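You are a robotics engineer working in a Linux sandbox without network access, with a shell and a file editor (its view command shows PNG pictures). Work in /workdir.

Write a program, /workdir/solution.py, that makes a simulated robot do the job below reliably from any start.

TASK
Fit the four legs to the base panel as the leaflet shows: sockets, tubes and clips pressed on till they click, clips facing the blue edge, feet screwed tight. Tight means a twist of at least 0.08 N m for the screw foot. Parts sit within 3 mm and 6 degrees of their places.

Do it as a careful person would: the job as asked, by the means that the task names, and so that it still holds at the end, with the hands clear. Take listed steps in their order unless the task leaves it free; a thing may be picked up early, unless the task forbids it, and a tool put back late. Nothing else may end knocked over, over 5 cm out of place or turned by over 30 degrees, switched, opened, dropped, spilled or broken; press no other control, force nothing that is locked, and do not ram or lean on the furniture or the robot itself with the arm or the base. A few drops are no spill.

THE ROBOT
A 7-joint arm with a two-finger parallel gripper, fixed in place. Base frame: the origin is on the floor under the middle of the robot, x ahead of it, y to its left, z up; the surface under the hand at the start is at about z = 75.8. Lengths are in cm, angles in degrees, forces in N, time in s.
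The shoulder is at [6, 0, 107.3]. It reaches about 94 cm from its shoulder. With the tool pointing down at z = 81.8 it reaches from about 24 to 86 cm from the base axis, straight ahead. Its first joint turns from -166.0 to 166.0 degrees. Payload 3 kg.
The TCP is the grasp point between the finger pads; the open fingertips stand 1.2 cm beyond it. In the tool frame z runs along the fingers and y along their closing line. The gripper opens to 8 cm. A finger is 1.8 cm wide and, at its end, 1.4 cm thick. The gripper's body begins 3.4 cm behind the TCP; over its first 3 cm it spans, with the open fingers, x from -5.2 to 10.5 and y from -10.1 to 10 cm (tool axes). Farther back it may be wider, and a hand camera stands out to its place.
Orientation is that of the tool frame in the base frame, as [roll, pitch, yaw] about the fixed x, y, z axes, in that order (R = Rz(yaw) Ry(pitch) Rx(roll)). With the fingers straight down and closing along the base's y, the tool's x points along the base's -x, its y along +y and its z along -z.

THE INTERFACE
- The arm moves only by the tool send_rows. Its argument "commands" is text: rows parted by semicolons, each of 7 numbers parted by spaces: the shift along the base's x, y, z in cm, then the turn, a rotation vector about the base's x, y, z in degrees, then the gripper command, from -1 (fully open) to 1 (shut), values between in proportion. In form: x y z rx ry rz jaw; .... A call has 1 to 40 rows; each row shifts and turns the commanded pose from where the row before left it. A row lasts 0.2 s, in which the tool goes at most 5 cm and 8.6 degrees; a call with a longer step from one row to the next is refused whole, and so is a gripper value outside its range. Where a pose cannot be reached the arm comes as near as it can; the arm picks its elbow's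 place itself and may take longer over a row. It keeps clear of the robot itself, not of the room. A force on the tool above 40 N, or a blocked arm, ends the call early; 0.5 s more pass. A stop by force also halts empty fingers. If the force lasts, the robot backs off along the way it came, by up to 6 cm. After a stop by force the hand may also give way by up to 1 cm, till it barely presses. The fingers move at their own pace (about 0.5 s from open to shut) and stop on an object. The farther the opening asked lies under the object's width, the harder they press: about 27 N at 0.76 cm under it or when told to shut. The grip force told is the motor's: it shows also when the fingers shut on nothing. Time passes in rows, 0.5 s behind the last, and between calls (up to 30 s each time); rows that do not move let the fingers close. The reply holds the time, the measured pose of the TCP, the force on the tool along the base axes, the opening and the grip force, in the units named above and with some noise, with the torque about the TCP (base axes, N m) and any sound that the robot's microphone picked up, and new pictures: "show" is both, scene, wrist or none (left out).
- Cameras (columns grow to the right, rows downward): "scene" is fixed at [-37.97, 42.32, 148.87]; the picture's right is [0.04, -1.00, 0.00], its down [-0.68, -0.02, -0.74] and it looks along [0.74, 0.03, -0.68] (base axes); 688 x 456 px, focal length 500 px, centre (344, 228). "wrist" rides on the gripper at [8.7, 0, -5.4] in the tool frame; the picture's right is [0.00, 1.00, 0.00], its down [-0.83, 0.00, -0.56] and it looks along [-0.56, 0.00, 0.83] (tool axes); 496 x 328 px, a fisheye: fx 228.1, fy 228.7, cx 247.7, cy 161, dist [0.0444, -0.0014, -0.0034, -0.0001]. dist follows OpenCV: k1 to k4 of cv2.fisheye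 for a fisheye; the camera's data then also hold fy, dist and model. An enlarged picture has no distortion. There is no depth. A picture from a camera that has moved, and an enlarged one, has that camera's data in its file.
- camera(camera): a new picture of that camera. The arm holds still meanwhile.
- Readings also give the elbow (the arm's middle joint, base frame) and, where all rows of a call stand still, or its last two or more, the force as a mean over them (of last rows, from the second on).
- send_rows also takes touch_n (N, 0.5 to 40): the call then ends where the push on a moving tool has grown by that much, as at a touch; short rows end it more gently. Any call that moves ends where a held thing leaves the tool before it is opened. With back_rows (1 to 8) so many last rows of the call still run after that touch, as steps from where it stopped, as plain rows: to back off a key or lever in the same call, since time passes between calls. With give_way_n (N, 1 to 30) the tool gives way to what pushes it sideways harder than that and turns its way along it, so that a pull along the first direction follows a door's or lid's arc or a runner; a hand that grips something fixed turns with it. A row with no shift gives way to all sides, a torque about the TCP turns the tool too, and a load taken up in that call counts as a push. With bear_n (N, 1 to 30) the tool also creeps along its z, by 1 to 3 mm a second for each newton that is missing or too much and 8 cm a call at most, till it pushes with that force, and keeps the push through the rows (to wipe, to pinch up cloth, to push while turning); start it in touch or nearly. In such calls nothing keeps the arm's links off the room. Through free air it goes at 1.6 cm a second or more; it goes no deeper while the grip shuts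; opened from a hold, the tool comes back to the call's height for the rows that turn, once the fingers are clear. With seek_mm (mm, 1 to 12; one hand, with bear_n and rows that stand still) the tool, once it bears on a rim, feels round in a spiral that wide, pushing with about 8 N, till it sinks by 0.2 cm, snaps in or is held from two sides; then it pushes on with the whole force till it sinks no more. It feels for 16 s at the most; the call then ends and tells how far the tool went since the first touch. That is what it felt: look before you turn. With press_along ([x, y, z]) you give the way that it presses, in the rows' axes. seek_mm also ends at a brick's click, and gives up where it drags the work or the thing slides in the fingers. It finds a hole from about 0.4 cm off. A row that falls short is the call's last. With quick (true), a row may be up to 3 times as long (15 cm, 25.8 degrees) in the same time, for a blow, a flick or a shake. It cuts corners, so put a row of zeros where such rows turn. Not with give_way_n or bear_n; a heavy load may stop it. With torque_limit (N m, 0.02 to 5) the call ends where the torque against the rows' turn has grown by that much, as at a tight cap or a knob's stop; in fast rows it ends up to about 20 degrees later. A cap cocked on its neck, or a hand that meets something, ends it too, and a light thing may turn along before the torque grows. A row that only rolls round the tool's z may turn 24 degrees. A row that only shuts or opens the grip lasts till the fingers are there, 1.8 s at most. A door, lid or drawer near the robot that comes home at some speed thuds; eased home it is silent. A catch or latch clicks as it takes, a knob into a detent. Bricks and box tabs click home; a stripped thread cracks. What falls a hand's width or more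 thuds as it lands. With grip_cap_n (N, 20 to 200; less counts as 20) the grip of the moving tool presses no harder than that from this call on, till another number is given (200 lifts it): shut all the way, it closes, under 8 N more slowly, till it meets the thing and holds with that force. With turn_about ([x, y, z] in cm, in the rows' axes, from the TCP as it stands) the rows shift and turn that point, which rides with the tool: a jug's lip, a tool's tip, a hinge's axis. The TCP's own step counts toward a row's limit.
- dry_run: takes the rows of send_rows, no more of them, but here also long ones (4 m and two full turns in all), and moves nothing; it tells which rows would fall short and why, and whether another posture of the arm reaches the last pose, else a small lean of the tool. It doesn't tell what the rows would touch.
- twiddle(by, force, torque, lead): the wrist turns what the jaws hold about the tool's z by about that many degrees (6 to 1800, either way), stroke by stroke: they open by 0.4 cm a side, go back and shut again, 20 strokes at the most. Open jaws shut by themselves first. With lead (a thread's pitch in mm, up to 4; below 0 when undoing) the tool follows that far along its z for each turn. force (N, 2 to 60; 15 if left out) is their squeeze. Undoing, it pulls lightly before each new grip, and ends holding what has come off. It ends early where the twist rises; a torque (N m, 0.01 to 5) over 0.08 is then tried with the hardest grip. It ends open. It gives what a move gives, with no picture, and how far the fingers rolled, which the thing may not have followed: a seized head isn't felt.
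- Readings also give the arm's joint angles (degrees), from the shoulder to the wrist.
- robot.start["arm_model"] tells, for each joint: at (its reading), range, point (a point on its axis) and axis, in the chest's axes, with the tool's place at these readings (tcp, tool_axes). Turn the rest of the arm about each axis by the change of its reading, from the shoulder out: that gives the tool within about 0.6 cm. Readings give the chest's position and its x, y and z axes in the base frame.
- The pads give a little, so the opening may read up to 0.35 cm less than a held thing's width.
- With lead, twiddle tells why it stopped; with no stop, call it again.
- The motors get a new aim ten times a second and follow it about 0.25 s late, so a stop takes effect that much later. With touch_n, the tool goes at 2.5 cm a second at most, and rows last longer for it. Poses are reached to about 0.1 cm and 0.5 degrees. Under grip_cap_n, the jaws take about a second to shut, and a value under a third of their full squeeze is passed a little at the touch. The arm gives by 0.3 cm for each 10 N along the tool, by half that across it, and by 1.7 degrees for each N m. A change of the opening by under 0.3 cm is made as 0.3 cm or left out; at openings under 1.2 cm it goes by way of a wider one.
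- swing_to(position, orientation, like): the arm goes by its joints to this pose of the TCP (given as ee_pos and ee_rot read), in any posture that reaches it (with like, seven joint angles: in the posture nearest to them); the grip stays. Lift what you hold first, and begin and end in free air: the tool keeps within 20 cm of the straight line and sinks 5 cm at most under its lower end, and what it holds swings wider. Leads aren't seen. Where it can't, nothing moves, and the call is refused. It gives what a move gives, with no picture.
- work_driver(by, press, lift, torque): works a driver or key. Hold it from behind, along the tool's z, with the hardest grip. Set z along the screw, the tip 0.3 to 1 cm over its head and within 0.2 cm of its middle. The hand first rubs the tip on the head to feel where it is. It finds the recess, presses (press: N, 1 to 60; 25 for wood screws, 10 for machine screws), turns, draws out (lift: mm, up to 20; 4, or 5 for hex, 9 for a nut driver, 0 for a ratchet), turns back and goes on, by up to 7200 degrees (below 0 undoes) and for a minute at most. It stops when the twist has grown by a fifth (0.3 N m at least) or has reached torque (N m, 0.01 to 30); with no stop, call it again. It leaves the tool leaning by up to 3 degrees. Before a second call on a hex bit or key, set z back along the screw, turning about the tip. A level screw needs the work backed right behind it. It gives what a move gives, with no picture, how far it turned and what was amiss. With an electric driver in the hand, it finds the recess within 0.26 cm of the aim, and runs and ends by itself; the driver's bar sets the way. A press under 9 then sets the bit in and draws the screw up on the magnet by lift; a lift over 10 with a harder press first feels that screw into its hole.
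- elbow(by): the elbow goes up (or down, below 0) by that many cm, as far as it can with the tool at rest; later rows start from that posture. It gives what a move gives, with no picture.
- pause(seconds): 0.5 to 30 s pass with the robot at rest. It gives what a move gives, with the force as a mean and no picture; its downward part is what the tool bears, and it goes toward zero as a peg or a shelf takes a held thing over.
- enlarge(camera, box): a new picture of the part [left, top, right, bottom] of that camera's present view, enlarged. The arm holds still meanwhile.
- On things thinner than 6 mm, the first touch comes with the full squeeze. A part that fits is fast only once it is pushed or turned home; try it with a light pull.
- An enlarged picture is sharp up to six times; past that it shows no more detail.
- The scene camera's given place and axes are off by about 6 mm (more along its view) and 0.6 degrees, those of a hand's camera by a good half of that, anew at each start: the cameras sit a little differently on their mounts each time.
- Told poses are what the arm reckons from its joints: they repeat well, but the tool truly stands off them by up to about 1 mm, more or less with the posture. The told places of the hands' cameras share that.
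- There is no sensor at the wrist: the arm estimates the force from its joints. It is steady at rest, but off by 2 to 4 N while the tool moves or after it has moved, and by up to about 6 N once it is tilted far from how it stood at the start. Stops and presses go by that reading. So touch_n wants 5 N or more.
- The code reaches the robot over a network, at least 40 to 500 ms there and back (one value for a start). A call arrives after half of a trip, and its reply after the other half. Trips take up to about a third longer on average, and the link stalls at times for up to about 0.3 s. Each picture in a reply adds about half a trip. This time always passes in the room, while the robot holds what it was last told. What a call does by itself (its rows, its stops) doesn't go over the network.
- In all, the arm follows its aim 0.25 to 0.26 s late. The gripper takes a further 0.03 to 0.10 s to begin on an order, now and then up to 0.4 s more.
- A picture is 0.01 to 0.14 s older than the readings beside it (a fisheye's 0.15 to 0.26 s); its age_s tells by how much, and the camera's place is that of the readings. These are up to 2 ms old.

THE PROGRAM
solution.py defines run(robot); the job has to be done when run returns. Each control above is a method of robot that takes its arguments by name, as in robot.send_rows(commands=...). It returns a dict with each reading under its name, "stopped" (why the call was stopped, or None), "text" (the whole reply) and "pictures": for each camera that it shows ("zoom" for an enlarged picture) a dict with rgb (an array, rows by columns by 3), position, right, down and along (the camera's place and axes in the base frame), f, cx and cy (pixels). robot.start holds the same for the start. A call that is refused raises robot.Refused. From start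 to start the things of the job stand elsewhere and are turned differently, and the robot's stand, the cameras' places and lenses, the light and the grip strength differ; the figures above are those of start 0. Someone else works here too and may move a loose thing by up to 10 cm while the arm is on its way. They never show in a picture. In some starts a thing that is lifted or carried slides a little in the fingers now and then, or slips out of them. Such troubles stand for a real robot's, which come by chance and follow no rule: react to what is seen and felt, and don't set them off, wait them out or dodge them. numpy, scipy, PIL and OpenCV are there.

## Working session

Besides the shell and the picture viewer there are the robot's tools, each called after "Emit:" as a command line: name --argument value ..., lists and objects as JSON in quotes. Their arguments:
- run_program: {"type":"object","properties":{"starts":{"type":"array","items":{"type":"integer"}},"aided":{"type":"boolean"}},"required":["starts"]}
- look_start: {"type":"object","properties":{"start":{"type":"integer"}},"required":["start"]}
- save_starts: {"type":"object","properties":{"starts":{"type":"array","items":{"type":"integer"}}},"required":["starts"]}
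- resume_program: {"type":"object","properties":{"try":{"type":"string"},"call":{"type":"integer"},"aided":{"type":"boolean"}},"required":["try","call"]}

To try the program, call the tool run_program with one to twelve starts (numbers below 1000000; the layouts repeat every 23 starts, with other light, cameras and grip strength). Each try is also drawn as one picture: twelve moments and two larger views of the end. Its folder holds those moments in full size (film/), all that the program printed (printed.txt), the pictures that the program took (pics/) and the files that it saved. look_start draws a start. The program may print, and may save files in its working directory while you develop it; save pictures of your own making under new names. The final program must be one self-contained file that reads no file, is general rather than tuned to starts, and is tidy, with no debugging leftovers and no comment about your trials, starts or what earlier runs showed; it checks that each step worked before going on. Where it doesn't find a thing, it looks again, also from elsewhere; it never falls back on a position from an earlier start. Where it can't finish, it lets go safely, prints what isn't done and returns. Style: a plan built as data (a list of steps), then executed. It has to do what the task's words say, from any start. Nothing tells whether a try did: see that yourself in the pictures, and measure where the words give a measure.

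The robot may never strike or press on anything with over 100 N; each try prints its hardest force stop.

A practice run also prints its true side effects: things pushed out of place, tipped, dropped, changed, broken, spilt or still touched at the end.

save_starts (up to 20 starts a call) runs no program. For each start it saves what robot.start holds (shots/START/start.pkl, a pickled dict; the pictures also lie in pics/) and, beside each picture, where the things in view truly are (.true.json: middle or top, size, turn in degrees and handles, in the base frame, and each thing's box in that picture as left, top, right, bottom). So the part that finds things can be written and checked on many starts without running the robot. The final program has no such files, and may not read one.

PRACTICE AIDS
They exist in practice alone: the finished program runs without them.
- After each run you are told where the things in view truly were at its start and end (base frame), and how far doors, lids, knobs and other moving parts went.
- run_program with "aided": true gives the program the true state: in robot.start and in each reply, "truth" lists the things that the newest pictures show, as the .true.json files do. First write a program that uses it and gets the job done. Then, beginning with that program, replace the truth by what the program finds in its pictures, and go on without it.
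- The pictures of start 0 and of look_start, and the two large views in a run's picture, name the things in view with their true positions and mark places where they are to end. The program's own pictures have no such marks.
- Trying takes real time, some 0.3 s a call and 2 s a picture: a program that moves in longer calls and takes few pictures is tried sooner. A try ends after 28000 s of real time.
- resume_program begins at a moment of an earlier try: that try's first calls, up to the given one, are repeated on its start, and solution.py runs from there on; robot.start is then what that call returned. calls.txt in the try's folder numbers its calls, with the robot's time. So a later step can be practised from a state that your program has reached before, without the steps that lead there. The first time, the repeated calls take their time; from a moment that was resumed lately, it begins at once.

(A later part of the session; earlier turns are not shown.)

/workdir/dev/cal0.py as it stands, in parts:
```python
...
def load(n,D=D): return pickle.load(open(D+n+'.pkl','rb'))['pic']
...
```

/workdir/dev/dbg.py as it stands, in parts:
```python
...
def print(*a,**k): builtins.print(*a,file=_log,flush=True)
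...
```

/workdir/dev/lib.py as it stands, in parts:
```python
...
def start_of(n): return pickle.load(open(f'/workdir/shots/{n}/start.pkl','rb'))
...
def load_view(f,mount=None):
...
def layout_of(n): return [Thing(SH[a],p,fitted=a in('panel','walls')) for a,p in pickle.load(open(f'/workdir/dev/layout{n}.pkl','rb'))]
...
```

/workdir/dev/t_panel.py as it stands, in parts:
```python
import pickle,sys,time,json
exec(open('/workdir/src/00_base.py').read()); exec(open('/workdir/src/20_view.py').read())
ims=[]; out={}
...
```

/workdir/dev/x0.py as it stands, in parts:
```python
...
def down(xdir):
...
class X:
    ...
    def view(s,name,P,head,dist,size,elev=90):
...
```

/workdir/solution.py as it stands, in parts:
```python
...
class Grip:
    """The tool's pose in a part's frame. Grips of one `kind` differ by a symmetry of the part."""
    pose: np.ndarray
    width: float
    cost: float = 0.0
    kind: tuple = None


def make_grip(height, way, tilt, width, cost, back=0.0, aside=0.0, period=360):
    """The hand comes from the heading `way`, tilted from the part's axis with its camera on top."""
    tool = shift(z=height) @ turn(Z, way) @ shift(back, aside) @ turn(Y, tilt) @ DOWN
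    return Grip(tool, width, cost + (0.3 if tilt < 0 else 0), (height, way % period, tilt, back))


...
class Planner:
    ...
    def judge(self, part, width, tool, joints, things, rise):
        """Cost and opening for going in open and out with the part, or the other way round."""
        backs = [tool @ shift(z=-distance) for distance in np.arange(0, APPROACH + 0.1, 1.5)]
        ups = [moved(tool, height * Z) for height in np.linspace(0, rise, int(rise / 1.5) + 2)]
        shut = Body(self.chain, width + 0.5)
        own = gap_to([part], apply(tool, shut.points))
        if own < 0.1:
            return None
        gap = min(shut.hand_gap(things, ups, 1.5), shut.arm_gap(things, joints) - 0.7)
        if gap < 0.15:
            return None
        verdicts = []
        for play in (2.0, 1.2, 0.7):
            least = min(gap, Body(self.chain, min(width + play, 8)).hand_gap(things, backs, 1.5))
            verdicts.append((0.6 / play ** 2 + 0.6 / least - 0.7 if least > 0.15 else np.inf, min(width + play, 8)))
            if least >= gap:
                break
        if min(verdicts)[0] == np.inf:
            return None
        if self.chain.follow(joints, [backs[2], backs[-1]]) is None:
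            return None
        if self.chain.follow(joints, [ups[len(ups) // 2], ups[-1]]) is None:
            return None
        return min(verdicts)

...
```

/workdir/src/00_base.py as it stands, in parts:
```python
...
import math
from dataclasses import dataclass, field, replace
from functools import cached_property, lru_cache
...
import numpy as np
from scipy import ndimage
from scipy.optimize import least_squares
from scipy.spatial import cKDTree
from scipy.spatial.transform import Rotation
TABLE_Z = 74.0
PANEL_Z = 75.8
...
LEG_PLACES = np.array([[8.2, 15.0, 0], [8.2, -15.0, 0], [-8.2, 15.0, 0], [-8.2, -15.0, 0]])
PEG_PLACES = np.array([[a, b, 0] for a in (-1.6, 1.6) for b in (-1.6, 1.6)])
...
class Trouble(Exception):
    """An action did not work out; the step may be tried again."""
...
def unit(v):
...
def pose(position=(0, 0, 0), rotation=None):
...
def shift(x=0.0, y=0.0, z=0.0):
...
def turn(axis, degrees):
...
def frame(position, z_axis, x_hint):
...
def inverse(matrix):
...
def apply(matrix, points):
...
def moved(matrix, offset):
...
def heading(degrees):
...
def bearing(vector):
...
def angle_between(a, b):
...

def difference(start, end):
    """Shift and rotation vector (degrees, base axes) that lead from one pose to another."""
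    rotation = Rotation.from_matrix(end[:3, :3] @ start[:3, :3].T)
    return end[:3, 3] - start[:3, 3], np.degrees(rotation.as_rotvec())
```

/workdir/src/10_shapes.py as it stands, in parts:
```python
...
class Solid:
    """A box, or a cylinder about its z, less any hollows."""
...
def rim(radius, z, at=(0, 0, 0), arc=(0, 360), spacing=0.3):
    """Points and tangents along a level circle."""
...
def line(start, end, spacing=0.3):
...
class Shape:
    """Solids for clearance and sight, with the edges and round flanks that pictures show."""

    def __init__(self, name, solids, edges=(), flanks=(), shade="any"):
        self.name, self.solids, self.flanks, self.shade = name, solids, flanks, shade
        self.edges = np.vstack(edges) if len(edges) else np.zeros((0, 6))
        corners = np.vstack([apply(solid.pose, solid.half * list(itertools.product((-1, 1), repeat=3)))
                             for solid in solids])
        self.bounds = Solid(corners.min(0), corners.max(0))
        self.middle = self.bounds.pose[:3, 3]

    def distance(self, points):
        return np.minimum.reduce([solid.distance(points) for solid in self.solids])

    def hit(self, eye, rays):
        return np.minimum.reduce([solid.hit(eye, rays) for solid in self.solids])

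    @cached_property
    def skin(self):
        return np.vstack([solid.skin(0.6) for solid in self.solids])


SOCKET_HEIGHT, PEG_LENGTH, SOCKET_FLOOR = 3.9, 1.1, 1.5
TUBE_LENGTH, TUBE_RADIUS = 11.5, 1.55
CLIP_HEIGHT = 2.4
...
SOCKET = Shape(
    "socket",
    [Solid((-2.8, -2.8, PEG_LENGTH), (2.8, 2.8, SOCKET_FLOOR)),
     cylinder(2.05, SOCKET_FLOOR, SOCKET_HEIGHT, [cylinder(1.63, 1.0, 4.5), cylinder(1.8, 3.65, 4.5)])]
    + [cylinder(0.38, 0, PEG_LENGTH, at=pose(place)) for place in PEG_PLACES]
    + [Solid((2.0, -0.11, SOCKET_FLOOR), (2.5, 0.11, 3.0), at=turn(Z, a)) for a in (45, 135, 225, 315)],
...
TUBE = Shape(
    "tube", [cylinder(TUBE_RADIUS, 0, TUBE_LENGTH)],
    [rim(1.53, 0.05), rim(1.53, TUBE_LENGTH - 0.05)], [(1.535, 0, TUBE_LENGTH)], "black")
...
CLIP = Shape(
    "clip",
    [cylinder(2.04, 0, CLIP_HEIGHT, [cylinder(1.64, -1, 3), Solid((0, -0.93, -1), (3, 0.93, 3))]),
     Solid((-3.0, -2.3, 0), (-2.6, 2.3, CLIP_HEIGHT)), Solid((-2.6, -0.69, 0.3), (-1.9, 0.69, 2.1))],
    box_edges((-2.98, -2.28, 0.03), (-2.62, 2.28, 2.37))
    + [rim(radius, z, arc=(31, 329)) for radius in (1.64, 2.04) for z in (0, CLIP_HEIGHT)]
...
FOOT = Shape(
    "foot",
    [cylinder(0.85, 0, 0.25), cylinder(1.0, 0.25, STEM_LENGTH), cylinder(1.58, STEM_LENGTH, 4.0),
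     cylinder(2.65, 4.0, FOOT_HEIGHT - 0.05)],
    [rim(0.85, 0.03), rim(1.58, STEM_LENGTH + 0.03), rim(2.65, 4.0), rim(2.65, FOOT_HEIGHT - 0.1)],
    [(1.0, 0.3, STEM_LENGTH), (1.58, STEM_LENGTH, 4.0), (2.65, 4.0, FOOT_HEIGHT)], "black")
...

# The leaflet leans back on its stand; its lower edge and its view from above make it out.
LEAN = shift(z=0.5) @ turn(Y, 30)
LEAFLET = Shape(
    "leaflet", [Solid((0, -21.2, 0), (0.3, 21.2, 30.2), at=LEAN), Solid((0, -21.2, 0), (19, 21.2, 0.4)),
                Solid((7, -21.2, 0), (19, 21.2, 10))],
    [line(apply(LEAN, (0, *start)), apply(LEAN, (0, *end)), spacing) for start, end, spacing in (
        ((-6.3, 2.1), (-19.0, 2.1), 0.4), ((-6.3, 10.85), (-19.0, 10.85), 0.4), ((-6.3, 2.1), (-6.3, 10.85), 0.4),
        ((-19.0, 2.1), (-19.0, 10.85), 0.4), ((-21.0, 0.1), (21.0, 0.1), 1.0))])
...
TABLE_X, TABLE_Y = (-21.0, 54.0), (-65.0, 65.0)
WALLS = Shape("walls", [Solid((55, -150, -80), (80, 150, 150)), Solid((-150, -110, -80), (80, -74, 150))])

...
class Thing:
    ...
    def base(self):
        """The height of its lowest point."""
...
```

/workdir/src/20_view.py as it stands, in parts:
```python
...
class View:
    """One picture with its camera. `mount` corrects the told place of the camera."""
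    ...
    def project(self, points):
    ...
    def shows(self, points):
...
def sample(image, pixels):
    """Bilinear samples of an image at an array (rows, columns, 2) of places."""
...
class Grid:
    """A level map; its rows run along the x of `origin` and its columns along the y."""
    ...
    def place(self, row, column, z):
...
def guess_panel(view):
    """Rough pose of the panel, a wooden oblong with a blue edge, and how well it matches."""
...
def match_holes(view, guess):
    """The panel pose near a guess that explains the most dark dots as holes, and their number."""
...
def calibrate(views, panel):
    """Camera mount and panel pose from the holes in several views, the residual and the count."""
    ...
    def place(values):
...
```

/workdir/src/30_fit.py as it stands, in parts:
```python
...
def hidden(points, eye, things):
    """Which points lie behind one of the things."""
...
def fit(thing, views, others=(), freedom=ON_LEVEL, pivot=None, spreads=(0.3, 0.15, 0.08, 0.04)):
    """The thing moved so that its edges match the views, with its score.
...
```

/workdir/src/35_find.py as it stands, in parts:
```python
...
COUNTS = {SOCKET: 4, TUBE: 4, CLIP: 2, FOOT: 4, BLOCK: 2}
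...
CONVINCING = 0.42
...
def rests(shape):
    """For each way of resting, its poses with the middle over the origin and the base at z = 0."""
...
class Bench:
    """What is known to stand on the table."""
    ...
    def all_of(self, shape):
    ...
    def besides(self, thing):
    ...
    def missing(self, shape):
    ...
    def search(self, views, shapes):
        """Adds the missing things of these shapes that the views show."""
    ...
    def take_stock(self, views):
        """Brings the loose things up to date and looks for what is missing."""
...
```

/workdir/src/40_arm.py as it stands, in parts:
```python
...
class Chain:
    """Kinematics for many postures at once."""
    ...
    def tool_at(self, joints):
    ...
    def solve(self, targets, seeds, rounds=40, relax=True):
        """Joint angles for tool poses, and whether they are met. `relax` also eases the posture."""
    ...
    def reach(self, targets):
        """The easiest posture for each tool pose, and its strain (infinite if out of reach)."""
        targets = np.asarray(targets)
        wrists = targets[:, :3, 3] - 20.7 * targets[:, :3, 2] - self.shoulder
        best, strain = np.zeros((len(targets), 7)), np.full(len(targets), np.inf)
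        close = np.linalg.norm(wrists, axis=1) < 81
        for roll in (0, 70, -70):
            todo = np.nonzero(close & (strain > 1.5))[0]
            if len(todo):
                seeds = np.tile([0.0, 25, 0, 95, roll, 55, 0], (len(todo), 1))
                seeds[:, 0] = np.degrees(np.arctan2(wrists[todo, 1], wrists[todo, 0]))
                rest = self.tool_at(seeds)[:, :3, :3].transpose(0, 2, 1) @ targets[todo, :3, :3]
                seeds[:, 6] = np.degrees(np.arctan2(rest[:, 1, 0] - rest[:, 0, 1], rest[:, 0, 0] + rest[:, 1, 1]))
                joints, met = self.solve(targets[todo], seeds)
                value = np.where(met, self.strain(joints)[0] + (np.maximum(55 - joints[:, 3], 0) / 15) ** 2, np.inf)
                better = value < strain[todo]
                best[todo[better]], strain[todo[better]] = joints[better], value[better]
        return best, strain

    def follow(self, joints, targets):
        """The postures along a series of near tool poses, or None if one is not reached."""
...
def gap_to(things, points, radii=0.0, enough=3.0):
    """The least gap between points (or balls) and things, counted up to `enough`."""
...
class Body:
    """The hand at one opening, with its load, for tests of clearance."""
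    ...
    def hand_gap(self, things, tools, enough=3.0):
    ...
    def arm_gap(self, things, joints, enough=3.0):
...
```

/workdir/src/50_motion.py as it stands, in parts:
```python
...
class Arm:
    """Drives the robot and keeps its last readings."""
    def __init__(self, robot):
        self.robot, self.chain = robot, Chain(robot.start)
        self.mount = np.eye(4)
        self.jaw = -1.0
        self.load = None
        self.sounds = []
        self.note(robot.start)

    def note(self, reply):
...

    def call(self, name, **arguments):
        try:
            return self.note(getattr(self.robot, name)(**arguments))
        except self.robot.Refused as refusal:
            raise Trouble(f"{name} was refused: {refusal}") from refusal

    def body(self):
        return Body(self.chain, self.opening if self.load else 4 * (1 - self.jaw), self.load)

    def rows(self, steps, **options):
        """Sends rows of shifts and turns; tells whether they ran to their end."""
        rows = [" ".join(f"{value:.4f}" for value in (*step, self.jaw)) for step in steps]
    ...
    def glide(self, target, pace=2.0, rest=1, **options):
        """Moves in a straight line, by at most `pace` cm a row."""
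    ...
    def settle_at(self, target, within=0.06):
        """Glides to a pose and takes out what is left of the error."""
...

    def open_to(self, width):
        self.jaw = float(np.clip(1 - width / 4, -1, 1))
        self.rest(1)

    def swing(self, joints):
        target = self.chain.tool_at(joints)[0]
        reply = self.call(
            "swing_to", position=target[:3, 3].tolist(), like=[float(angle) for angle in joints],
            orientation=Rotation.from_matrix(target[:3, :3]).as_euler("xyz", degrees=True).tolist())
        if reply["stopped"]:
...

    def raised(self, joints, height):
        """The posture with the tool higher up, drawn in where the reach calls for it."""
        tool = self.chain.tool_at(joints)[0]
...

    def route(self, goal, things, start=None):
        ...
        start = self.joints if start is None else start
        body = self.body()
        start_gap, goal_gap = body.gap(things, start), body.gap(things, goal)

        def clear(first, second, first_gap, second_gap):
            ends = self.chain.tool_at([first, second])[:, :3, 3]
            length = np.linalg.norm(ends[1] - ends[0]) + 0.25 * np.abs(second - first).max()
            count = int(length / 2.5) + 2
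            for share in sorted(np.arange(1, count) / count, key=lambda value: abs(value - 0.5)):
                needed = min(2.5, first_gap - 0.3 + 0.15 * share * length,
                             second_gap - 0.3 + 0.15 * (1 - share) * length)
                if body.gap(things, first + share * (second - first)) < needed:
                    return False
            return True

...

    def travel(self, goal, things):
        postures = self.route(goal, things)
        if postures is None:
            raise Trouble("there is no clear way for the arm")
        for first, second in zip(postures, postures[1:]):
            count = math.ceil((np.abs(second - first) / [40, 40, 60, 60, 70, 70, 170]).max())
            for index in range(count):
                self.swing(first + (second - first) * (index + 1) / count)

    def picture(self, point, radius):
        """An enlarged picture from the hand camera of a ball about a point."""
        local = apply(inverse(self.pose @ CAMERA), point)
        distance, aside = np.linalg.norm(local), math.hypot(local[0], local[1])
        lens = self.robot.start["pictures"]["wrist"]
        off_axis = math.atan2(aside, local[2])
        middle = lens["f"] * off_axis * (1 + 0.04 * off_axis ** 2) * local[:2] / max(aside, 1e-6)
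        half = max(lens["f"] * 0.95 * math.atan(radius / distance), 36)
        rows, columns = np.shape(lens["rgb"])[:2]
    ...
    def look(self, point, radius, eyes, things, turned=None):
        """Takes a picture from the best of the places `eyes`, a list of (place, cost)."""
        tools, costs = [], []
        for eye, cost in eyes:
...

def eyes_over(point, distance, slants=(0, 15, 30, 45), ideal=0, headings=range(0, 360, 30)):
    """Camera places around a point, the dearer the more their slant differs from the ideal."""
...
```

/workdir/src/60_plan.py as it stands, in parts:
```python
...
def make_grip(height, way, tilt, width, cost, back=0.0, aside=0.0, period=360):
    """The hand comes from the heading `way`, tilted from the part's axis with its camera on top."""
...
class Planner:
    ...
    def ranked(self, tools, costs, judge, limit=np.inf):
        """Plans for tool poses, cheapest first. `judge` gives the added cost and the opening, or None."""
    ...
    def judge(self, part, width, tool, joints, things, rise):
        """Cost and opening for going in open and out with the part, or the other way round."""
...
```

View /tmp/m.png

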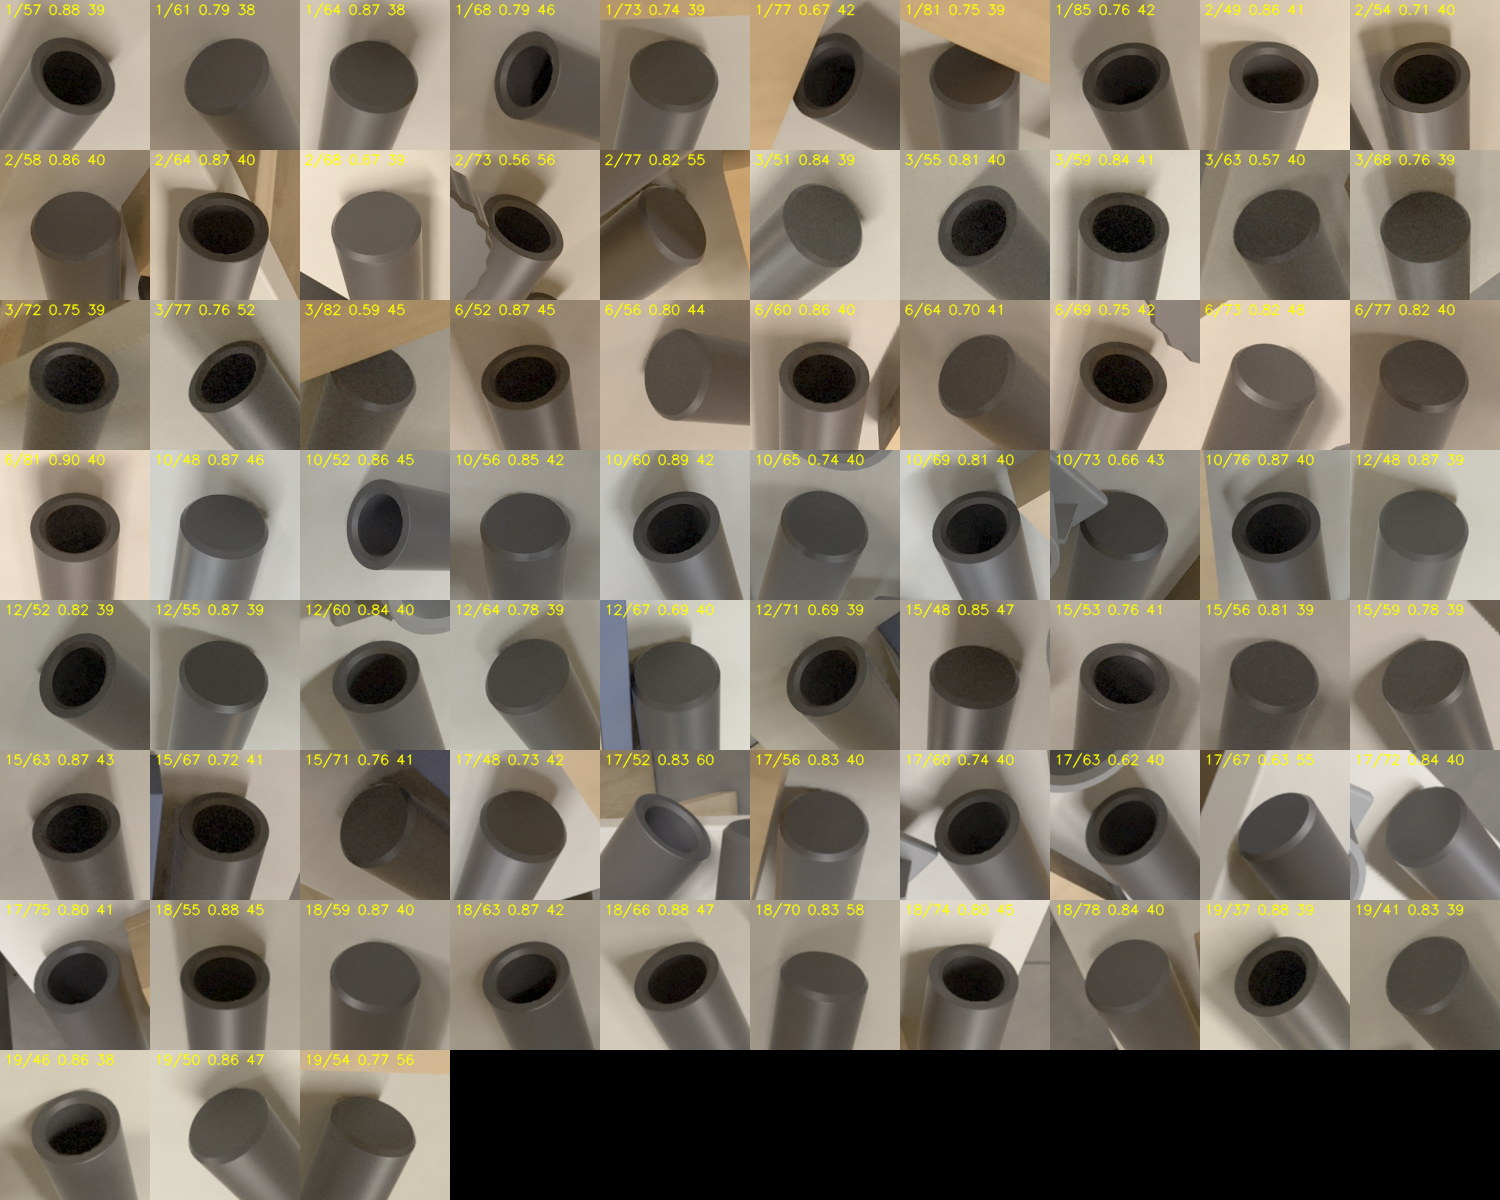

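```bash
cd /workdir; cat > dev/t_ends.py <<'E'
exec(open('/workdir/dev/lib.py').read())
def openness(tube,z,view,others):
    radii=np.array([0.2,0.45,0.7,0.9,1.22,1.33])
    pts=apply(tube.pose,np.array([[r*heading(a)+z*Z for a in range(0,360,10)] for r in radii]))
    ok=(view.shows(pts)&~hidden(pts.reshape(-1,3),view.eye,others).reshape(pts.shape[:2])).all(0)
    L=sample(view.log_rgb.mean(-1),view.project(pts))[:,ok]
    step=L[4:].mean(0)-L[2:4].mean(0)
    return ok.mean(),np.median(np.abs(step)),np.percentile(step,70)
rows=[]
for n in (1,2,3,6,10,12,15,17,18,19):
    d=f'/workdir/runs/012_start{n}'; cal=pickle.load(open(d+'/cal.pkl','rb')); th=layout_of(n)
    for k,p,z in cal['ends']:
        v=load_view(d+'/v%03d.pkl'%k); oth=[t for t in th if np.abs(t.pose-p).max()>1e-6]; t=fit(Thing(TUBE,p),[v],oth)
        rows.append((*openness(t,z,v,oth),n,k,np.linalg.norm(t.pose[:3,3]-p[:3,3])))
rows.sort(key=lambda r:r[1])
print(' | '.join('%d/%d %.2f %.2f'%(r[3],r[4],r[1],r[2]) for r in rows[26:46])); print(min(r[0] for r in rows),np.percentile([r[5] for r in rows],[50,90,100]))
E
python dev/t_ends.py; grep -v picture runs/012_start19/log.txt | sed -n 22,30p | cut -c1-150; grep -o 'joint angles.*' runs/012_start19/calls.txt | head -3; head -c 600 runs/012_start19/calls.txt
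```

```text
1/73 0.03 0.05 | 3/51 0.04 0.04 | 17/48 0.04 0.08 | 12/67 0.04 0.04 | 19/54 0.04 0.02 | 15/48 0.05 0.07 | 15/71 0.05 0.02 | 3/63 0.05 0.06 | 2/77 0.05 0.10 | 3/82 0.06 0.09 | 17/52 0.07 0.04 | 1/81 0.16 0.23 | 1/68 0.46 0.52 | 6/52 0.50 0.57 | 3/72 0.51 0.58 | 10/76 0.51 0.58 | 1/85 0.54 0.57 | 3/77 0.54 0.68 | 1/77 0.55 0.62 | 10/52 0.55 0.70
0.6944444444444444 [0.12 0.2  0.28]
    27 send_ 43.9 [39.99, 23.72, 103.32] [179.9, -24.3, -89.9] F [2.3, 0.7, 0.9] w 8.01   
    29 swing 47.1 [37.09, 45.96, 103.36] [-180.0, -24.2, -60.0] F [-0.2, 1.0, 1.4] w 8.01 dq 0.7  
    30 send_ 48.9 [37.09, 45.95, 103.36] [-180.0, -24.2, -60.0] F [-0.3, 1.0, 1.3] w 8.01   
    32 swing 51.8 [63.17, 43.91, 103.28] [179.9, -24.3, -60.0] F [0.9, 0.6, 1.0] w 8.01 dq 0.4  
    33 send_ 52.9 [63.13, 43.94, 103.29] [179.9, -24.3, -60.0] F [1.0, 0.6, 1.0] w 8.01   
no look 16 22 there is no place to look from
no look 16 0 there is no place to look from
no look 16 -22 there is no place to look from
no look 16 -44 there is no place to look from
1 3.1 s swing_to
2 4.2 s send_rows
3 4.5 s enlarge
4 7.3 s swing_to
5 8.3 s send_rows
6 8.6 s enlarge
7 11.4 s swing_to
8 13.9 s swing_to
9 14.9 s send_rows
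10 15.3 s enlarge
11 19.5 s swing_to
12 23.4 s swing_to
13 24.5 s send_rows
14 24.9 s enlarge
15 27.4 s swing_to
16 29.4 s swing_to
17 30.4 s send_rows
18 30.7 s enlarge
19 32.6 s swing_to
20 33.6 s send_rows
21 33.9 s enlarge
22 36.6 s swing_to
23 39.0 s swing_to
24 40.0 s send_rows
25 40.4 s enlarge
26 42.9 s swing_to
27 43.9 s send_rows
28 44.2 s enlarge
29 47.1 s swing_to
30 48.9 s send_rows
31 49.1 s enlarge
32 51.8 s swing_to
33 52.9
```

```bash
cd /workdir; cat > dev/t_clip.py <<'E'
exec(open('/workdir/dev/lib.py').read())
G=[]
for way in (180,170,190,160,200,0,20,340):
    for tilt in (40,50,60,70):
        for back in (0,0.5,0.9): G.append(('r%d/%d/%.1f'%(way,tilt,back),make_grip(1.8 if tilt<55 else 1.5,way,tilt,4.08,0,back)))
for tilt in (30,40,50,60): G.append(('p%d'%tilt,make_grip(1.7,180,tilt,4.6,0,2.8)))
for tilt in (40,50,60,70):
    for way in (90,270): G.append(('s%d/%d'%(way,tilt),make_grip(1.7,way,tilt,4.77,0,1.0,0.615 if way==90 else -0.615)))
res={k:[] for k,_ in G}
for n in range(20):
    ch=Chain(start_of(n)); pl=Planner(ch); th=[t for t in layout_of(n) if t.shape not in(SOCKET,TUBE,CLIP)]; P=th[0].pose
    for L in LEG_PLACES: th+=[Thing(SOCKET,P@pose(L-1.1*Z)),Thing(TUBE,P@pose(L+0.45*Z))]
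    for leg in (2,3):
        part=Thing(CLIP,P@pose(LEG_PLACES[leg]+2.8*Z)); tools=np.array([part.pose@g.pose for _,g in G]); got={}
        for p in pl.ranked(tools,np.zeros(len(G)),lambda i,j:pl.judge(part,G[i][1].width,tools[i],j,th,10.5)): got[p.index]=p.cost
        for i,(k,_) in enumerate(G): res[k].append(got.get(i,np.inf))
        if not got: print('none',n,leg,np.hypot(*(part.middle-ch.shoulder)[:2]))
for k,v in res.items():
    v=np.array(v)
    if np.isfinite(v).any(): print(k,np.isfinite(v).sum(),'%.1f'%np.median(v[np.isfinite(v)]),''.join('.' if np.isinf(x) else str(min(9,int(max(x,0)))) for x in v))
E
python dev/t_clip.py
```

```text
r180/50/0.5 18 4.3 .444.436.444.4..3.3...363....3..3...4...
r180/50/0.9 17 2.4 .244.224.2.3.2..2.2...242....2..2...2...
r180/60/0.0 13 2.9 .3...32..3.3.3..2.2...2.2....2..2...2...
r180/60/0.5 13 3.3 .3...33..3.4.3..3.2...3.3....3..3...3...
r180/60/0.9 11 3.1 .3...33....4....3.2...3.2....2..2...3...
r180/70/0.0 7 2.3 .....22...........2.....2....2..2...2...
r180/70/0.5 7 2.6 .....32...........2.....2....2..2...2...
r180/70/0.9 8 2.7 .....32.........3.2.....2....2..2...2...
r170/60/0.0 10 2.5 3.3...2.........2.2...2.2....3..2...2...
r170/70/0.0 8 2.1 2.2...2...........1.....2....2..1...2...
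r190/60/0.0 17 3.2 .2.3.243.2...2..343...4334...2.33.......
r190/70/0.0 14 2.8 .....232.2...2..332...323....2.22.......
p40 31 2.1 312222132222221.1.1.22131.13.1131.1.1..1
p50 13 1.6 .1...21..2.2.2..1.1...1.1....1..1...1...
p60 11 1.6 .1...21....2....1.1...1.1....1..1...1...
s90/50 40 2.2 1212121222121212121222121212221212121212
s270/50 40 2.2 2121312121212122222221212221212122222121
s90/60 39 1.7 1111111121111111.11111111111121111111112
s270/60 40 1.7 1111211111111121112121112121111121212111
s90/70 19 1.0 1.0.1.0.2.0.1.0...0.2.0.0.1.1.1.0.0.0.1.
s270/70 20 1.0 .0.1.0.0.0.1.0.1.1.2.0.0.1.1.0.1.1.1.0.1
```

```bash
cd /workdir; cp -r src /tmp/src_old; cat > src/60_plan.py <<'E'
# ---------------------------------------------------------------- planning grips

DOWN = pose(rotation=np.diag([-1.0, 1.0, -1.0]))
APPROACH, LIFT = 6.0, 3.5
TOO_DEAR = 16.0


@dataclass(eq=False)
class Grip:
    """The tool's pose in a part's frame. Grips of one `kind` differ by a symmetry of the part."""
    pose: np.ndarray
    width: float
    cost: float = 0.0
    kind: tuple = None
    for_fitting: bool = True


def grip_at(height, way, tilt, back=0.0, aside=0.0):
    """The hand comes from the heading `way`, tilted from the part's axis with its camera on top."""
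    return shift(z=height) @ turn(Z, way) @ shift(back, aside) @ turn(Y, tilt) @ DOWN


def both_ways(tilts):
    return sorted({sign * tilt for tilt in tilts for sign in (1, -1)})


def socket_grips():
    for way, tilt, back in itertools.product(range(0, 360, 15), (-30, -15, 0, 15, 25, 35, 45), (0, 0.6)):
        on_ribs = (0, 0.5, 5, 6, 5, 0.5)[way % 90 // 15]
        cost = on_ribs + (tilt / 30) ** 2 + 5 * back + 0.3 * (tilt < 0)
        yield Grip(grip_at(3.25, way, tilt, back), 4.1, cost, (way % 90, tilt, back))


def tube_grips():
    tilts = both_ways((0, 20, 35, 45, 55, 65, 78, 90, 102, 115, 125, 135))
    for height, way, tilt, back in itertools.product(
            (0.6, 1.3, 2.5, 4.0, 5.5, 7.0, 8.2, 9.2, 10.2, 10.9), range(0, 360, 10), tilts, (0, 0.6)):
        cost = ((abs(tilt) - 60) / 45) ** 2 + 0.15 * abs(height - 9) + 2 * back + 0.6 * (tilt < 0)
        fitting = not back and (4 <= height < 10.5 and 40 < tilt < 110 or 9 < height < 10.5 and -80 < tilt < 40)
        yield Grip(grip_at(height, way, tilt, back * np.sign(tilt)), 3.1, cost + 2 * (abs(height - 5.75) > 5),
                   (height, tilt, back), fitting)


def clip_grips():
    """Across the ring, from plate to gap, and across the plate; the clip may be either way up."""
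    flip = shift(z=CLIP_HEIGHT) @ turn(X, 180)
    for tilt in (-30, 0, 20, 35, 42, 50, 60, 70):
        cost, height = ((tilt - 50) / 40) ** 2, 1.8 if tilt < 55 else 1.5
        choices = [(way, back, 0, 4.08, abs((way + 90) % 180 - 90) / 20 + back)
                   for way in (160, 170, 180, 190, 200, 340, 0, 20) for back in (0, 0.5, 0.9)]
        choices += [(way, back, aside, 4.77, 0.5 + back)
                    for way, aside in ((90, 0.615), (270, -0.615)) for back in (0.3, 0.7, 1.0, 1.4)]
        choices += [(180, 2.8, 0, 4.6, 4.0), (0, -2.8, 0, 4.6, 4.0)]
        for way, back, aside, width, extra in choices:
            for side in (np.eye(4), flip):
                yield Grip(side @ grip_at(height, way, tilt, back, aside), width, cost + extra,
                           (way, tilt, back), tilt >= 35 and 80 < way < 280)


def foot_grips():
    for way, tilt, back in itertools.product(range(0, 360, 10), both_ways((0, 15, 25, 35, 45, 55, 67, 80)), (0, 0.6)):
        cost = min((tilt / 20) ** 2, 3 + abs(tilt) / 40) + 5 * back + 0.3 * (tilt < 0)
        yield Grip(grip_at(4.7, way, tilt, back), 5.3, cost, (tilt, back), not back)


GRIPS = {SOCKET: list(socket_grips()), TUBE: list(tube_grips()), CLIP: list(clip_grips()), FOOT: list(foot_grips())}


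@dataclass(eq=False)
class Plan:
    """How a part is taken or let go: the tool's path from outside, and the posture at its end."""
    cost: float
    part: Thing
    grip: Grip
    joints: np.ndarray
    opening: float
    path: list

    @property
    def tool(self):
        return self.path[-1]


def between(start, end, spacing=1.5):
    """Poses along a straight shift."""
    offset = end[:3, 3] - start[:3, 3]
    return [moved(start, share * offset) for share in np.linspace(0, 1, int(np.linalg.norm(offset) / spacing) + 2)]


class Planner:
    def __init__(self, chain):
        self.chain = chain

    def judge(self, part, grip, joints, things, rise):
        """Cost and opening for going in open and out with the part, or the other way round."""
        tool = part.pose @ grip.pose
        backs, ups = between(tool, tool @ shift(z=-APPROACH)), between(tool, moved(tool, rise * Z))
        shut = Body(self.chain, grip.width + 0.5)
        if gap_to([part], apply(tool, shut.points)) < 0.1 or shut.hand_gap(things, tool, 0.2) < 0.15:
            return None
        gap = min(shut.hand_gap(things, ups, 1.5), shut.arm_gap(things, joints) - 0.7)
        if gap < 0.15:
            return None
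        verdicts = []
        for play in (2.0, 1.2, 0.7):
            opening = min(grip.width + play, 8)
            least = min(gap, Body(self.chain, opening).hand_gap(things, backs, 1.5))
            verdicts.append((0.6 / play ** 2 + 0.6 / least - 0.55 if least > 0.15 else np.inf, opening))
            if least >= gap:
                break
        reachable = min(verdicts)[0] < np.inf and all(
            self.chain.follow(joints, [line[len(line) // 2], line[-1]]) is not None for line in (backs, ups))
        return min(verdicts) if reachable else None

    def plans(self, parts, grips, things, rise=LIFT, costs=0.0, skip=lambda part, grip: False, limit=TOO_DEAR):
        """Ways to take, or to set down, one of the parts with one of the grips; the best come first."""
        if not parts or not grips:
            return
        tools = (np.array([part.pose for part in parts])[:, None] @ np.array([grip.pose for grip in grips]))
        costs = (np.reshape(costs, (-1, 1)) + [grip.cost for grip in grips] + (6 * tools[..., 2, 1]) ** 2).ravel()
        tools = tools.reshape(-1, 4, 4)
        corners = np.array([[x, y, -3.4] for x in (-2, 2) for y in (-10, 10)]
                           + [[-5, 0, -4.3], [11, 0, -4.5], [0, 2.5, 1.2], [0, -2.5, 1.2]])
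        lowest = (tools[:, 2, :3] @ corners.T).min(1) + tools[:, 2, 3]
        usable = np.nonzero((lowest > TABLE_Z) & (tools[:, 2, 2] < 0.25) & (costs < limit))[0]
        order, waiting = usable[np.argsort(costs[usable], kind="stable")], []

        def pair(index):
            return parts[index // len(grips)], grips[index % len(grips)]

        while len(order) or waiting:
            if len(order) and (not waiting or costs[order[0]] < waiting[0][0]):
                batch, order = [index for index in order[:150] if not skip(*pair(index))], order[150:]
                for index, joints, strain in zip(batch, *self.chain.reach(tools[batch])):
                    if (cost := costs[index] + min(strain, 4 + strain / 4)) < limit:
                        heapq.heappush(waiting, (cost, index, joints, None))
                continue
            cost, index, joints, opening = heapq.heappop(waiting)
            part, grip = pair(index)
            if skip(part, grip):
                continue
            if opening is not None:
                yield Plan(cost, part, grip, joints, opening, [tools[index] @ shift(z=-APPROACH), tools[index]])
            elif verdict := self.judge(part, grip, joints, [thing for thing in things if thing is not part], rise):
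                if cost + verdict[0] < limit:
                    heapq.heappush(waiting, (cost + verdict[0], index, joints, verdict[1]))

    def shoves(self, tube, grips, things):
        """Ways to roll a lying tube off its neighbour between the fingertips and then to grip it."""
        others = [thing for thing in things if thing is not tube]
        across = unit(np.cross(tube.pose[:3, 2], Z))
        rolled = [replace(tube, pose=moved(tube.pose, way * across)) for way in (1.3, -1.3, 2.1, -2.1)]
        rolled = [part for part in rolled if gap_to(others, apply(part.pose, TUBE.skin)) > 0.5]
        for plan in self.plans(rolled, grips, others, costs=4.0):
            body = Body(self.chain, plan.opening)
            shallow = moved(plan.tool, (tube.middle[2] + 0.55 - apply(plan.tool, body.points)[:, 2].min()) * Z)
            start = moved(shallow, tube.middle - plan.part.middle)
            path = [start @ shift(z=1.5 - APPROACH), start, shallow, plan.tool]
            swept = [tool for ends in zip(path, path[1:]) for tool in between(*ends, 0.7)]
            if body.hand_gap(others, swept) > 0.15 and self.chain.follow(plan.joints, path[::-1]) is not None:
                yield replace(plan, part=tube, path=path)

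    def picks(self, part, grips, things, skip=lambda part, grip: False):
        """Ways to take a part, with a shove only if there is none without."""
        plain = False
        for plan in self.plans([part], grips, things, skip=skip):
            plain = True
            yield plan
        if not plain and part.shape is TUBE and abs(part.pose[2, 2]) < 0.1:
            level = [grip for grip in grips if abs((part.pose @ grip.pose)[2, 1]) < 0.1]
            yield from (plan for plan in self.shoves(part, level, things) if not skip(part, plan.grip))

    @staticmethod
    def priced(search, grips, most):
        """The grips of the kinds that a search comes up with, each at the cost of its best plan."""
        best = {}
        for plan in search(lambda part, grip: grip.kind in best):
            best[plan.grip.kind] = plan
            if len(best) >= most:
                break
        return [replace(grip, cost=best[grip.kind].cost) for grip in grips if grip.kind in best], best

    def fitting_grips(self, goal, things, rise):
        """The grips with which a part can be brought to its seat."""
        grips = [grip for grip in GRIPS[goal.shape] if grip.for_fitting]
        return self.priced(lambda skip: self.plans([goal], grips, things, rise, skip=skip), grips, 50)[0]

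    def staging(self, part, finals, stages, costs, things):
        """The best way to set a part down where one of the final grips can take it: (pick, stage)."""
        grips = [replace(grip, cost=grip.cost / 3) for grip in GRIPS[part.shape]]
        firsts, picks = self.priced(lambda skip: self.picks(part, grips, things, skip), grips, 25)
        others = [thing for thing in things if thing is not part]
        tried, options = set(), []
        for regrip in self.plans(stages if firsts else [], finals, others, costs=costs,
                                 skip=lambda stage, grip: stage in tried):
            tried.add(regrip.part)
            if place := next(self.plans([regrip.part], firsts, others, limit=2 * TOO_DEAR), None):
                options.append((regrip.cost + place.cost, picks[place.grip.kind], regrip.part))
            if len(options) >= 6 or len(tried) >= 60:
                break
        return min(options, key=lambda option: option[0])[1:] if options else None
E
python - <<'E'
f='src/50_motion.py'; s=open(f).read()
old=s[s.index("    def raised(self"):s.index("    def travel(self")]
new='''    def is_clear(self, body, things, ends, gaps):
        """Whether the way between two postures keeps off the things, and a load over the table."""
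        tools = self.chain.tool_at(ends)
        length = np.linalg.norm(tools[1, :3, 3] - tools[0, :3, 3]) + 0.25 * np.abs(ends[1] - ends[0]).max()
        count = int(length / 2.5) + 2
        for share in sorted(np.arange(1, count) / count, key=lambda value: abs(value - 0.5)):
            joints = ends[0] + share * (ends[1] - ends[0])
            needed = min(2.0, gaps[0] - 0.3 + 0.15 * share * length, gaps[1] - 0.3 + 0.15 * (1 - share) * length)
            if self.load and self.table.distance(apply(self.chain.tool_at(joints)[0], self.load.middle)) > 0:
                return False
            if body.gap(things, joints) < needed:
                return False
        return True

    def route(self, goal, things):
        """Postures that lead to a goal clear of all things, or None."""
        body = self.body()
        postures = np.array([self.joints, goal])
        gaps = np.array([body.gap(things, joints) for joints in postures])
        if self.is_clear(body, things, postures, gaps):
            return postures
        seeds = np.vstack([postures, postures.mean(0)])
        tools = self.chain.tool_at(seeds)
        inward = unit((self.chain.shoulder - tools[:, :3, 3]) * [1, 1, 0])
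        steps = ((5, 0), (11, 0), (5, 7), (12, 10), (20, 3), (26, 16), (5, -7), (14, -12))
        detours, met = self.chain.solve(np.vstack([moved(tools, up * Z + back * inward) for up, back in steps]),
                                        np.tile(seeds, (len(steps), 1)), rounds=16, relax=False)
        detours = detours[met]
        room = np.array([body.gap(things, joints) for joints in detours])
        postures, gaps = np.vstack([postures, detours[room > 2]]), np.append(gaps, room[room > 2])
        places = self.chain.tool_at(postures)[:, :3, 3]
        lengths = np.linalg.norm(places - places[:, None], axis=-1)
        lengths += 0.25 * np.abs(postures - postures[:, None]).max(-1) + 4
        lengths[0, 1] = lengths[1, 0] = np.inf
        passed = set()
        for _ in range(80):
            before = dijkstra(lengths, indices=1, return_predecessors=True)[1]
            if before[0] < 0:
                break
            stops = [0]
            while stops[-1] != 1:
                stops.append(before[stops[-1]])
            for first, second in zip(stops, stops[1:]):
                if (first, second) not in passed and not self.is_clear(
                        body, things, postures[[first, second]], gaps[[first, second]]):
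                    lengths[first, second] = lengths[second, first] = np.inf
                    break
                passed.add((first, second))
            else:
                return postures[stops]
        return None

'''
s=s.replace(old,new)
old=s[s.index("    def travel(self"):s.index("    def picture(self")]
new='''    def travel(self, goal, things):
        """Swings to a posture; tells whether there was a clear way."""
        postures = self.route(goal, things)
        for first, second in zip(postures, postures[1:]) if postures is not None else ():
            count = math.ceil((np.abs(second - first) / [40, 40, 60, 60, 70, 70, 170]).max())
            for index in range(count):
                self.swing(first + (second - first) * (index + 1) / count)
        return postures is not None

    def come_to(self, joints, tools, things):
        """Travels to the last of some tool poses that lead away from a posture."""
        postures = self.chain.follow(joints, tools)
        if postures is None or not self.travel(postures[-1], things):
            raise Trouble("there is no clear way for the arm")
        self.settle_at(tools[-1], 0.15)

'''
s=s.replace(old,new)
old=s[s.index("        body = self.body()\n        for index in np.argsort(costs)"):s.index("def eyes_over")]
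new='''        body = self.body()
        free = (index for index in np.argsort(costs)[:np.isfinite(costs).sum()][:200]
                if body.gap(things, joints[index]) >= 2.2)
        for index in itertools.islice(free, 5):
            if self.travel(joints[index], things):
                self.rest(1)
                return self.picture(point, radius)
        return None


'''
s=s.replace(old,new)
s=s.replace('''"""Takes a picture from the best of the places `eyes`, a list of (place, cost)."""
''','''"""A picture from the best of the places `eyes`, a list of (place, cost); None if none will do."""
        if not eyes:
            return None
''')
s=s.replace('''        self.load = None
        self.sounds = []''','''        self.load, self.load_width = None, 0.0
        self.table = None
        self.sounds = []''')
old=s[s.index("    def call(self"):s.index("    def body(self")]
new='''    def call(self, name, **arguments):
        try:
            self.note(getattr(self.robot, name)(**arguments))
        except self.robot.Refused as refusal:
            raise Trouble(f"{name} was refused: {refusal}") from refusal
        if self.load and self.opening < 0.4 * self.load_width:
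            self.load = None
            raise Trouble("the part slipped out of the fingers")
        return self.reply

'''
s=s.replace(old,new)
s=s.replace('''    def open_to(self, width):''','''    def feel_along(self, target, pace=0.5):
        """Glides to a pose unless something is in the way; tells whether it got there."""
        before = self.force
        way = unit(target[:3, 3] - self.pose[:3, 3])
        for _ in range(5):
            if self.glide(target, pace, rest=2, touch_n=9):
                return (before - self.force) @ way < 9
            self.rest(3)
            if (before - self.force) @ way > 6:
                break
        return False

    def has_clicked(self):
        return any("snap" in sound or "click" in sound for sound in self.sounds)

    def press(self, lowest, unloaded):
        """Pushes down step by step until a click, the height `lowest` or a firm push; then eases off."""
        while not self.has_clicked() and self.force[2] - unloaded < 30 and self.pose[2, 3] > lowest:
            if not self.rows([[0, 0, -0.15, 0, 0, 0], np.zeros(6), np.zeros(6)]):
                break
        self.rows([[0, 0, 0.03 * max(self.force[2] - unloaded - 2, 0), 0, 0, 0], np.zeros(6), np.zeros(6)])

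    def open_to(self, width):''')
s=s.replace('''            orientation=Rotation.from_matrix(target[:3, :3]).as_euler("xyz", degrees=True).tolist())''','''            orientation=roll_pitch_yaw(target))''')
open(f,'w').write(s)
f='src/00_base.py'; s=open(f).read()
s=s.replace("from scipy import ndimage\n","").replace("from scipy.spatial import cKDTree","from scipy.sparse.csgraph import dijkstra\nfrom scipy.spatial import cKDTree").replace("dataclass, field, replace","dataclass, replace")
s=s.replace('''def difference(start''','''def roll_pitch_yaw(matrix):
    yaw = bearing(matrix[:3, 0])
    rest = turn(Z, -yaw) @ matrix
    return [bearing([rest[1, 1], -rest[1, 2]]), bearing([rest[0, 0], -rest[2, 0]]), yaw]


def difference(start''')
open(f,'w').write(s)
f='src/10_shapes.py'; s=open(f).read()
s=s.replace('''# The leaflet leans''','''HOLES = Shape("holes", [Solid((-4, -4, -1), (4, 4, 0))], [rim(0.41, 0, place, spacing=0.15) for place in PEG_PLACES])

# The leaflet leans''')
s=s.replace('''WALLS = Shape''','''OVER_TABLE = Shape("table", [Solid((TABLE_X[0], TABLE_Y[0], -10), (TABLE_X[1], TABLE_Y[1], 100))])
WALLS = Shape''')
open(f,'w').write(s)
f='src/40_arm.py'; s=open(f).read()
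s=s.replace("targets = np.asarray(targets)\n","targets = np.reshape(targets, (-1, 4, 4))\n")
open(f,'w').write(s)
E
cat > src/70_job.py <<'E'
# ---------------------------------------------------------------- the job

@dataclass(frozen=True)
class Seat:
    """Where a kind of part ends: heights are those of its base."""
    home: float     # over the panel's top
    rise: float     # over home, where it is clear of its host
    entered: float  # over home, where it has found its way in
    host: Shape


SEATS = {SOCKET: Seat(-PEG_LENGTH, 2.2, 0.85, HOLES), TUBE: Seat(0.45, 3.6, 0.9, SOCKET),
         CLIP: Seat(2.8, 10.4, 0.9, TUBE), FOOT: Seat(9.3, 3.8, 1.4, TUBE)}
SPINS = {SOCKET: range(0, 360, 90), TUBE: range(0, 360, 10), CLIP: [0], FOOT: range(0, 360, 10)}
IN_HAND = (0.3, 0.06, 0.3, 1.0, 3.0, 4.0)
TIGHT = 0.15
THREAD_PITCH = 3.0

# Views in the panel's frame: x, y, distance, radius, slant, and heading of the camera.
PANEL_VIEWS = [(-3, 0, 34, 22, 0, 0), (-5, 10, 25, 14, 0, 120), (-5, -10, 25, 14, 0, 240), (0, 0, 32, 22, 25, 180)]
WIDE_SURVEY = [(-10, y) for y in (-46, -23, 0, 23, 46)] + [(16, y) for y in (44, 22, 0, -22, -44)]
CLOSE_SURVEY = [(x, side * y) for x, side in ((-14, 1), (4, -1), (22, 1)) for y in range(-54, 55, 18)]
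UNKNOWN = Shape("unknown", [Solid((20, -45, -2), (55, 50, 32)), Solid((-21, -65, -2), (35, 65, 11))])


def bore_contrast(tube, z, view, others):
    """How much darker the middle of a tube's end is than its rim; None if the view does not tell."""
    points = apply(tube.pose, [[radius * heading(way) + z * Z for way in range(0, 360, 10)]
                               for radius in (0.7, 0.9, 1.22, 1.33)])
    seen = (view.shows(points) & ~hidden(points.reshape(-1, 3), view.eye, others).reshape(4, -1)).all(0)
    if seen.mean() < 0.6 or angle_between(view.eye - points[0, 0], tube.pose[:3, 2] * (1 if z else -1)) > 66:
        return None
    light = sample(view.log_rgb.mean(-1), view.project(points))[:, seen]
    return float(np.percentile(light[2:].mean(0) - light[:2].mean(0), 70))


def turned_over(tube_pose):
    return tube_pose @ shift(z=TUBE_LENGTH) @ turn(Y, 180)


def aligned(goal, part):
    """Of the poses that are as good as the goal, the one nearest to a part's present pose."""
    if part.shape is CLIP and part.pose[:3, 2] @ goal[:3, 2] < 0:
        return goal @ shift(z=CLIP_HEIGHT) @ turn(X, 180)
    relative = inverse(goal) @ part.pose
    spin = bearing([relative[0, 0] + relative[1, 1], relative[1, 0] - relative[0, 1]])
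    return goal @ turn(Z, {SOCKET: 90 * round(spin / 90), CLIP: 0}.get(part.shape, spin))


class Job:
    def __init__(self, robot):
        self.arm = Arm(robot)
        self.planner = Planner(self.arm.chain)
        self.bench, self.panel_views = None, []
        self.legs = [{} for _ in LEG_PLACES]
        self.held = None
        self.last_place = None

    # ------------------------------------------------------------ looking

    def find_panel(self):
        arm = self.arm
        panel, score = guess_panel(View(arm.robot.camera(camera="scene")["pictures"]["scene"]))
        views = []
        for x, y, distance, radius, slant, way in PANEL_VIEWS if score > 0.6 else ():
            point = apply(panel, (x, y, 0))
            view = arm.look(point, radius, eyes_over(point, distance, (0, 12, 25), slant),
                            [Thing(UNKNOWN, panel), Thing(WALLS, panel)], bearing(panel[:3, 0]) + way)
            if view and not views:
                panel, holes = match_holes(view, panel)
                view = view if holes >= 8 else None
            views += [view] if view else []
        if len(views) >= 3:
            mount, panel, residual, used = calibrate(views, panel)
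            if used >= 3 and residual < 1.2:
                arm.mount, arm.table = mount, Thing(OVER_TABLE, panel)
                self.bench, self.panel_views = Bench(panel), views
                return
        arm.swing(arm.joints + [30, -10, 0, 0, 0, 0, 0])
        raise Trouble("the panel is not to be seen")

    def sweep(self, places, distance, things):
        points = [apply(self.bench.panel.pose, (x, y, 0)) for x, y in places]
        views = [self.arm.look(point, distance * 2 / 3, eyes_over(point, distance), things) for point in points]
        return [view for view in views if view]

    def survey(self):
        bench = self.bench
        things = bench.things + [Thing(UNKNOWN, bench.panel.pose)]
        views = self.panel_views + self.sweep(WIDE_SURVEY, 36, things)
        self.arm.mount, panel, _, _ = calibrate(views, bench.panel.pose)
        self.bench = bench = Bench(panel)
        bench.take_stock(views)
        if any(bench.missing(shape) for shape in COUNTS) or not bench.all_of(LEAFLET):
            bench.take_stock(views + self.sweep(CLOSE_SURVEY, 28, things))
        if not bench.all_of(LEAFLET):
            bench.things.append(Thing(Shape("unknown", UNKNOWN.solids[:1]), panel, fitted=True))

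    def look_around(self, point):
        """Brings the surroundings of a point up to date, and searches on while something is missing."""
        bench, point = self.bench, np.append(point[:2], PANEL_Z)
        sides = bearing(point - self.arm.chain.shoulder) + np.array([[110, 140, 80], [-110, -140, -80]])
        views = [self.arm.look(point, 19, eyes_over(point, 30, (0, 15, 30), 15, ways), bench.things) for ways in sides]
        views = [view for view in views if view]
        bench.take_stock(views)
        if any(bench.missing(shape) for shape in SEATS):
            bench.take_stock(views + self.sweep(WIDE_SURVEY, 36, bench.things))

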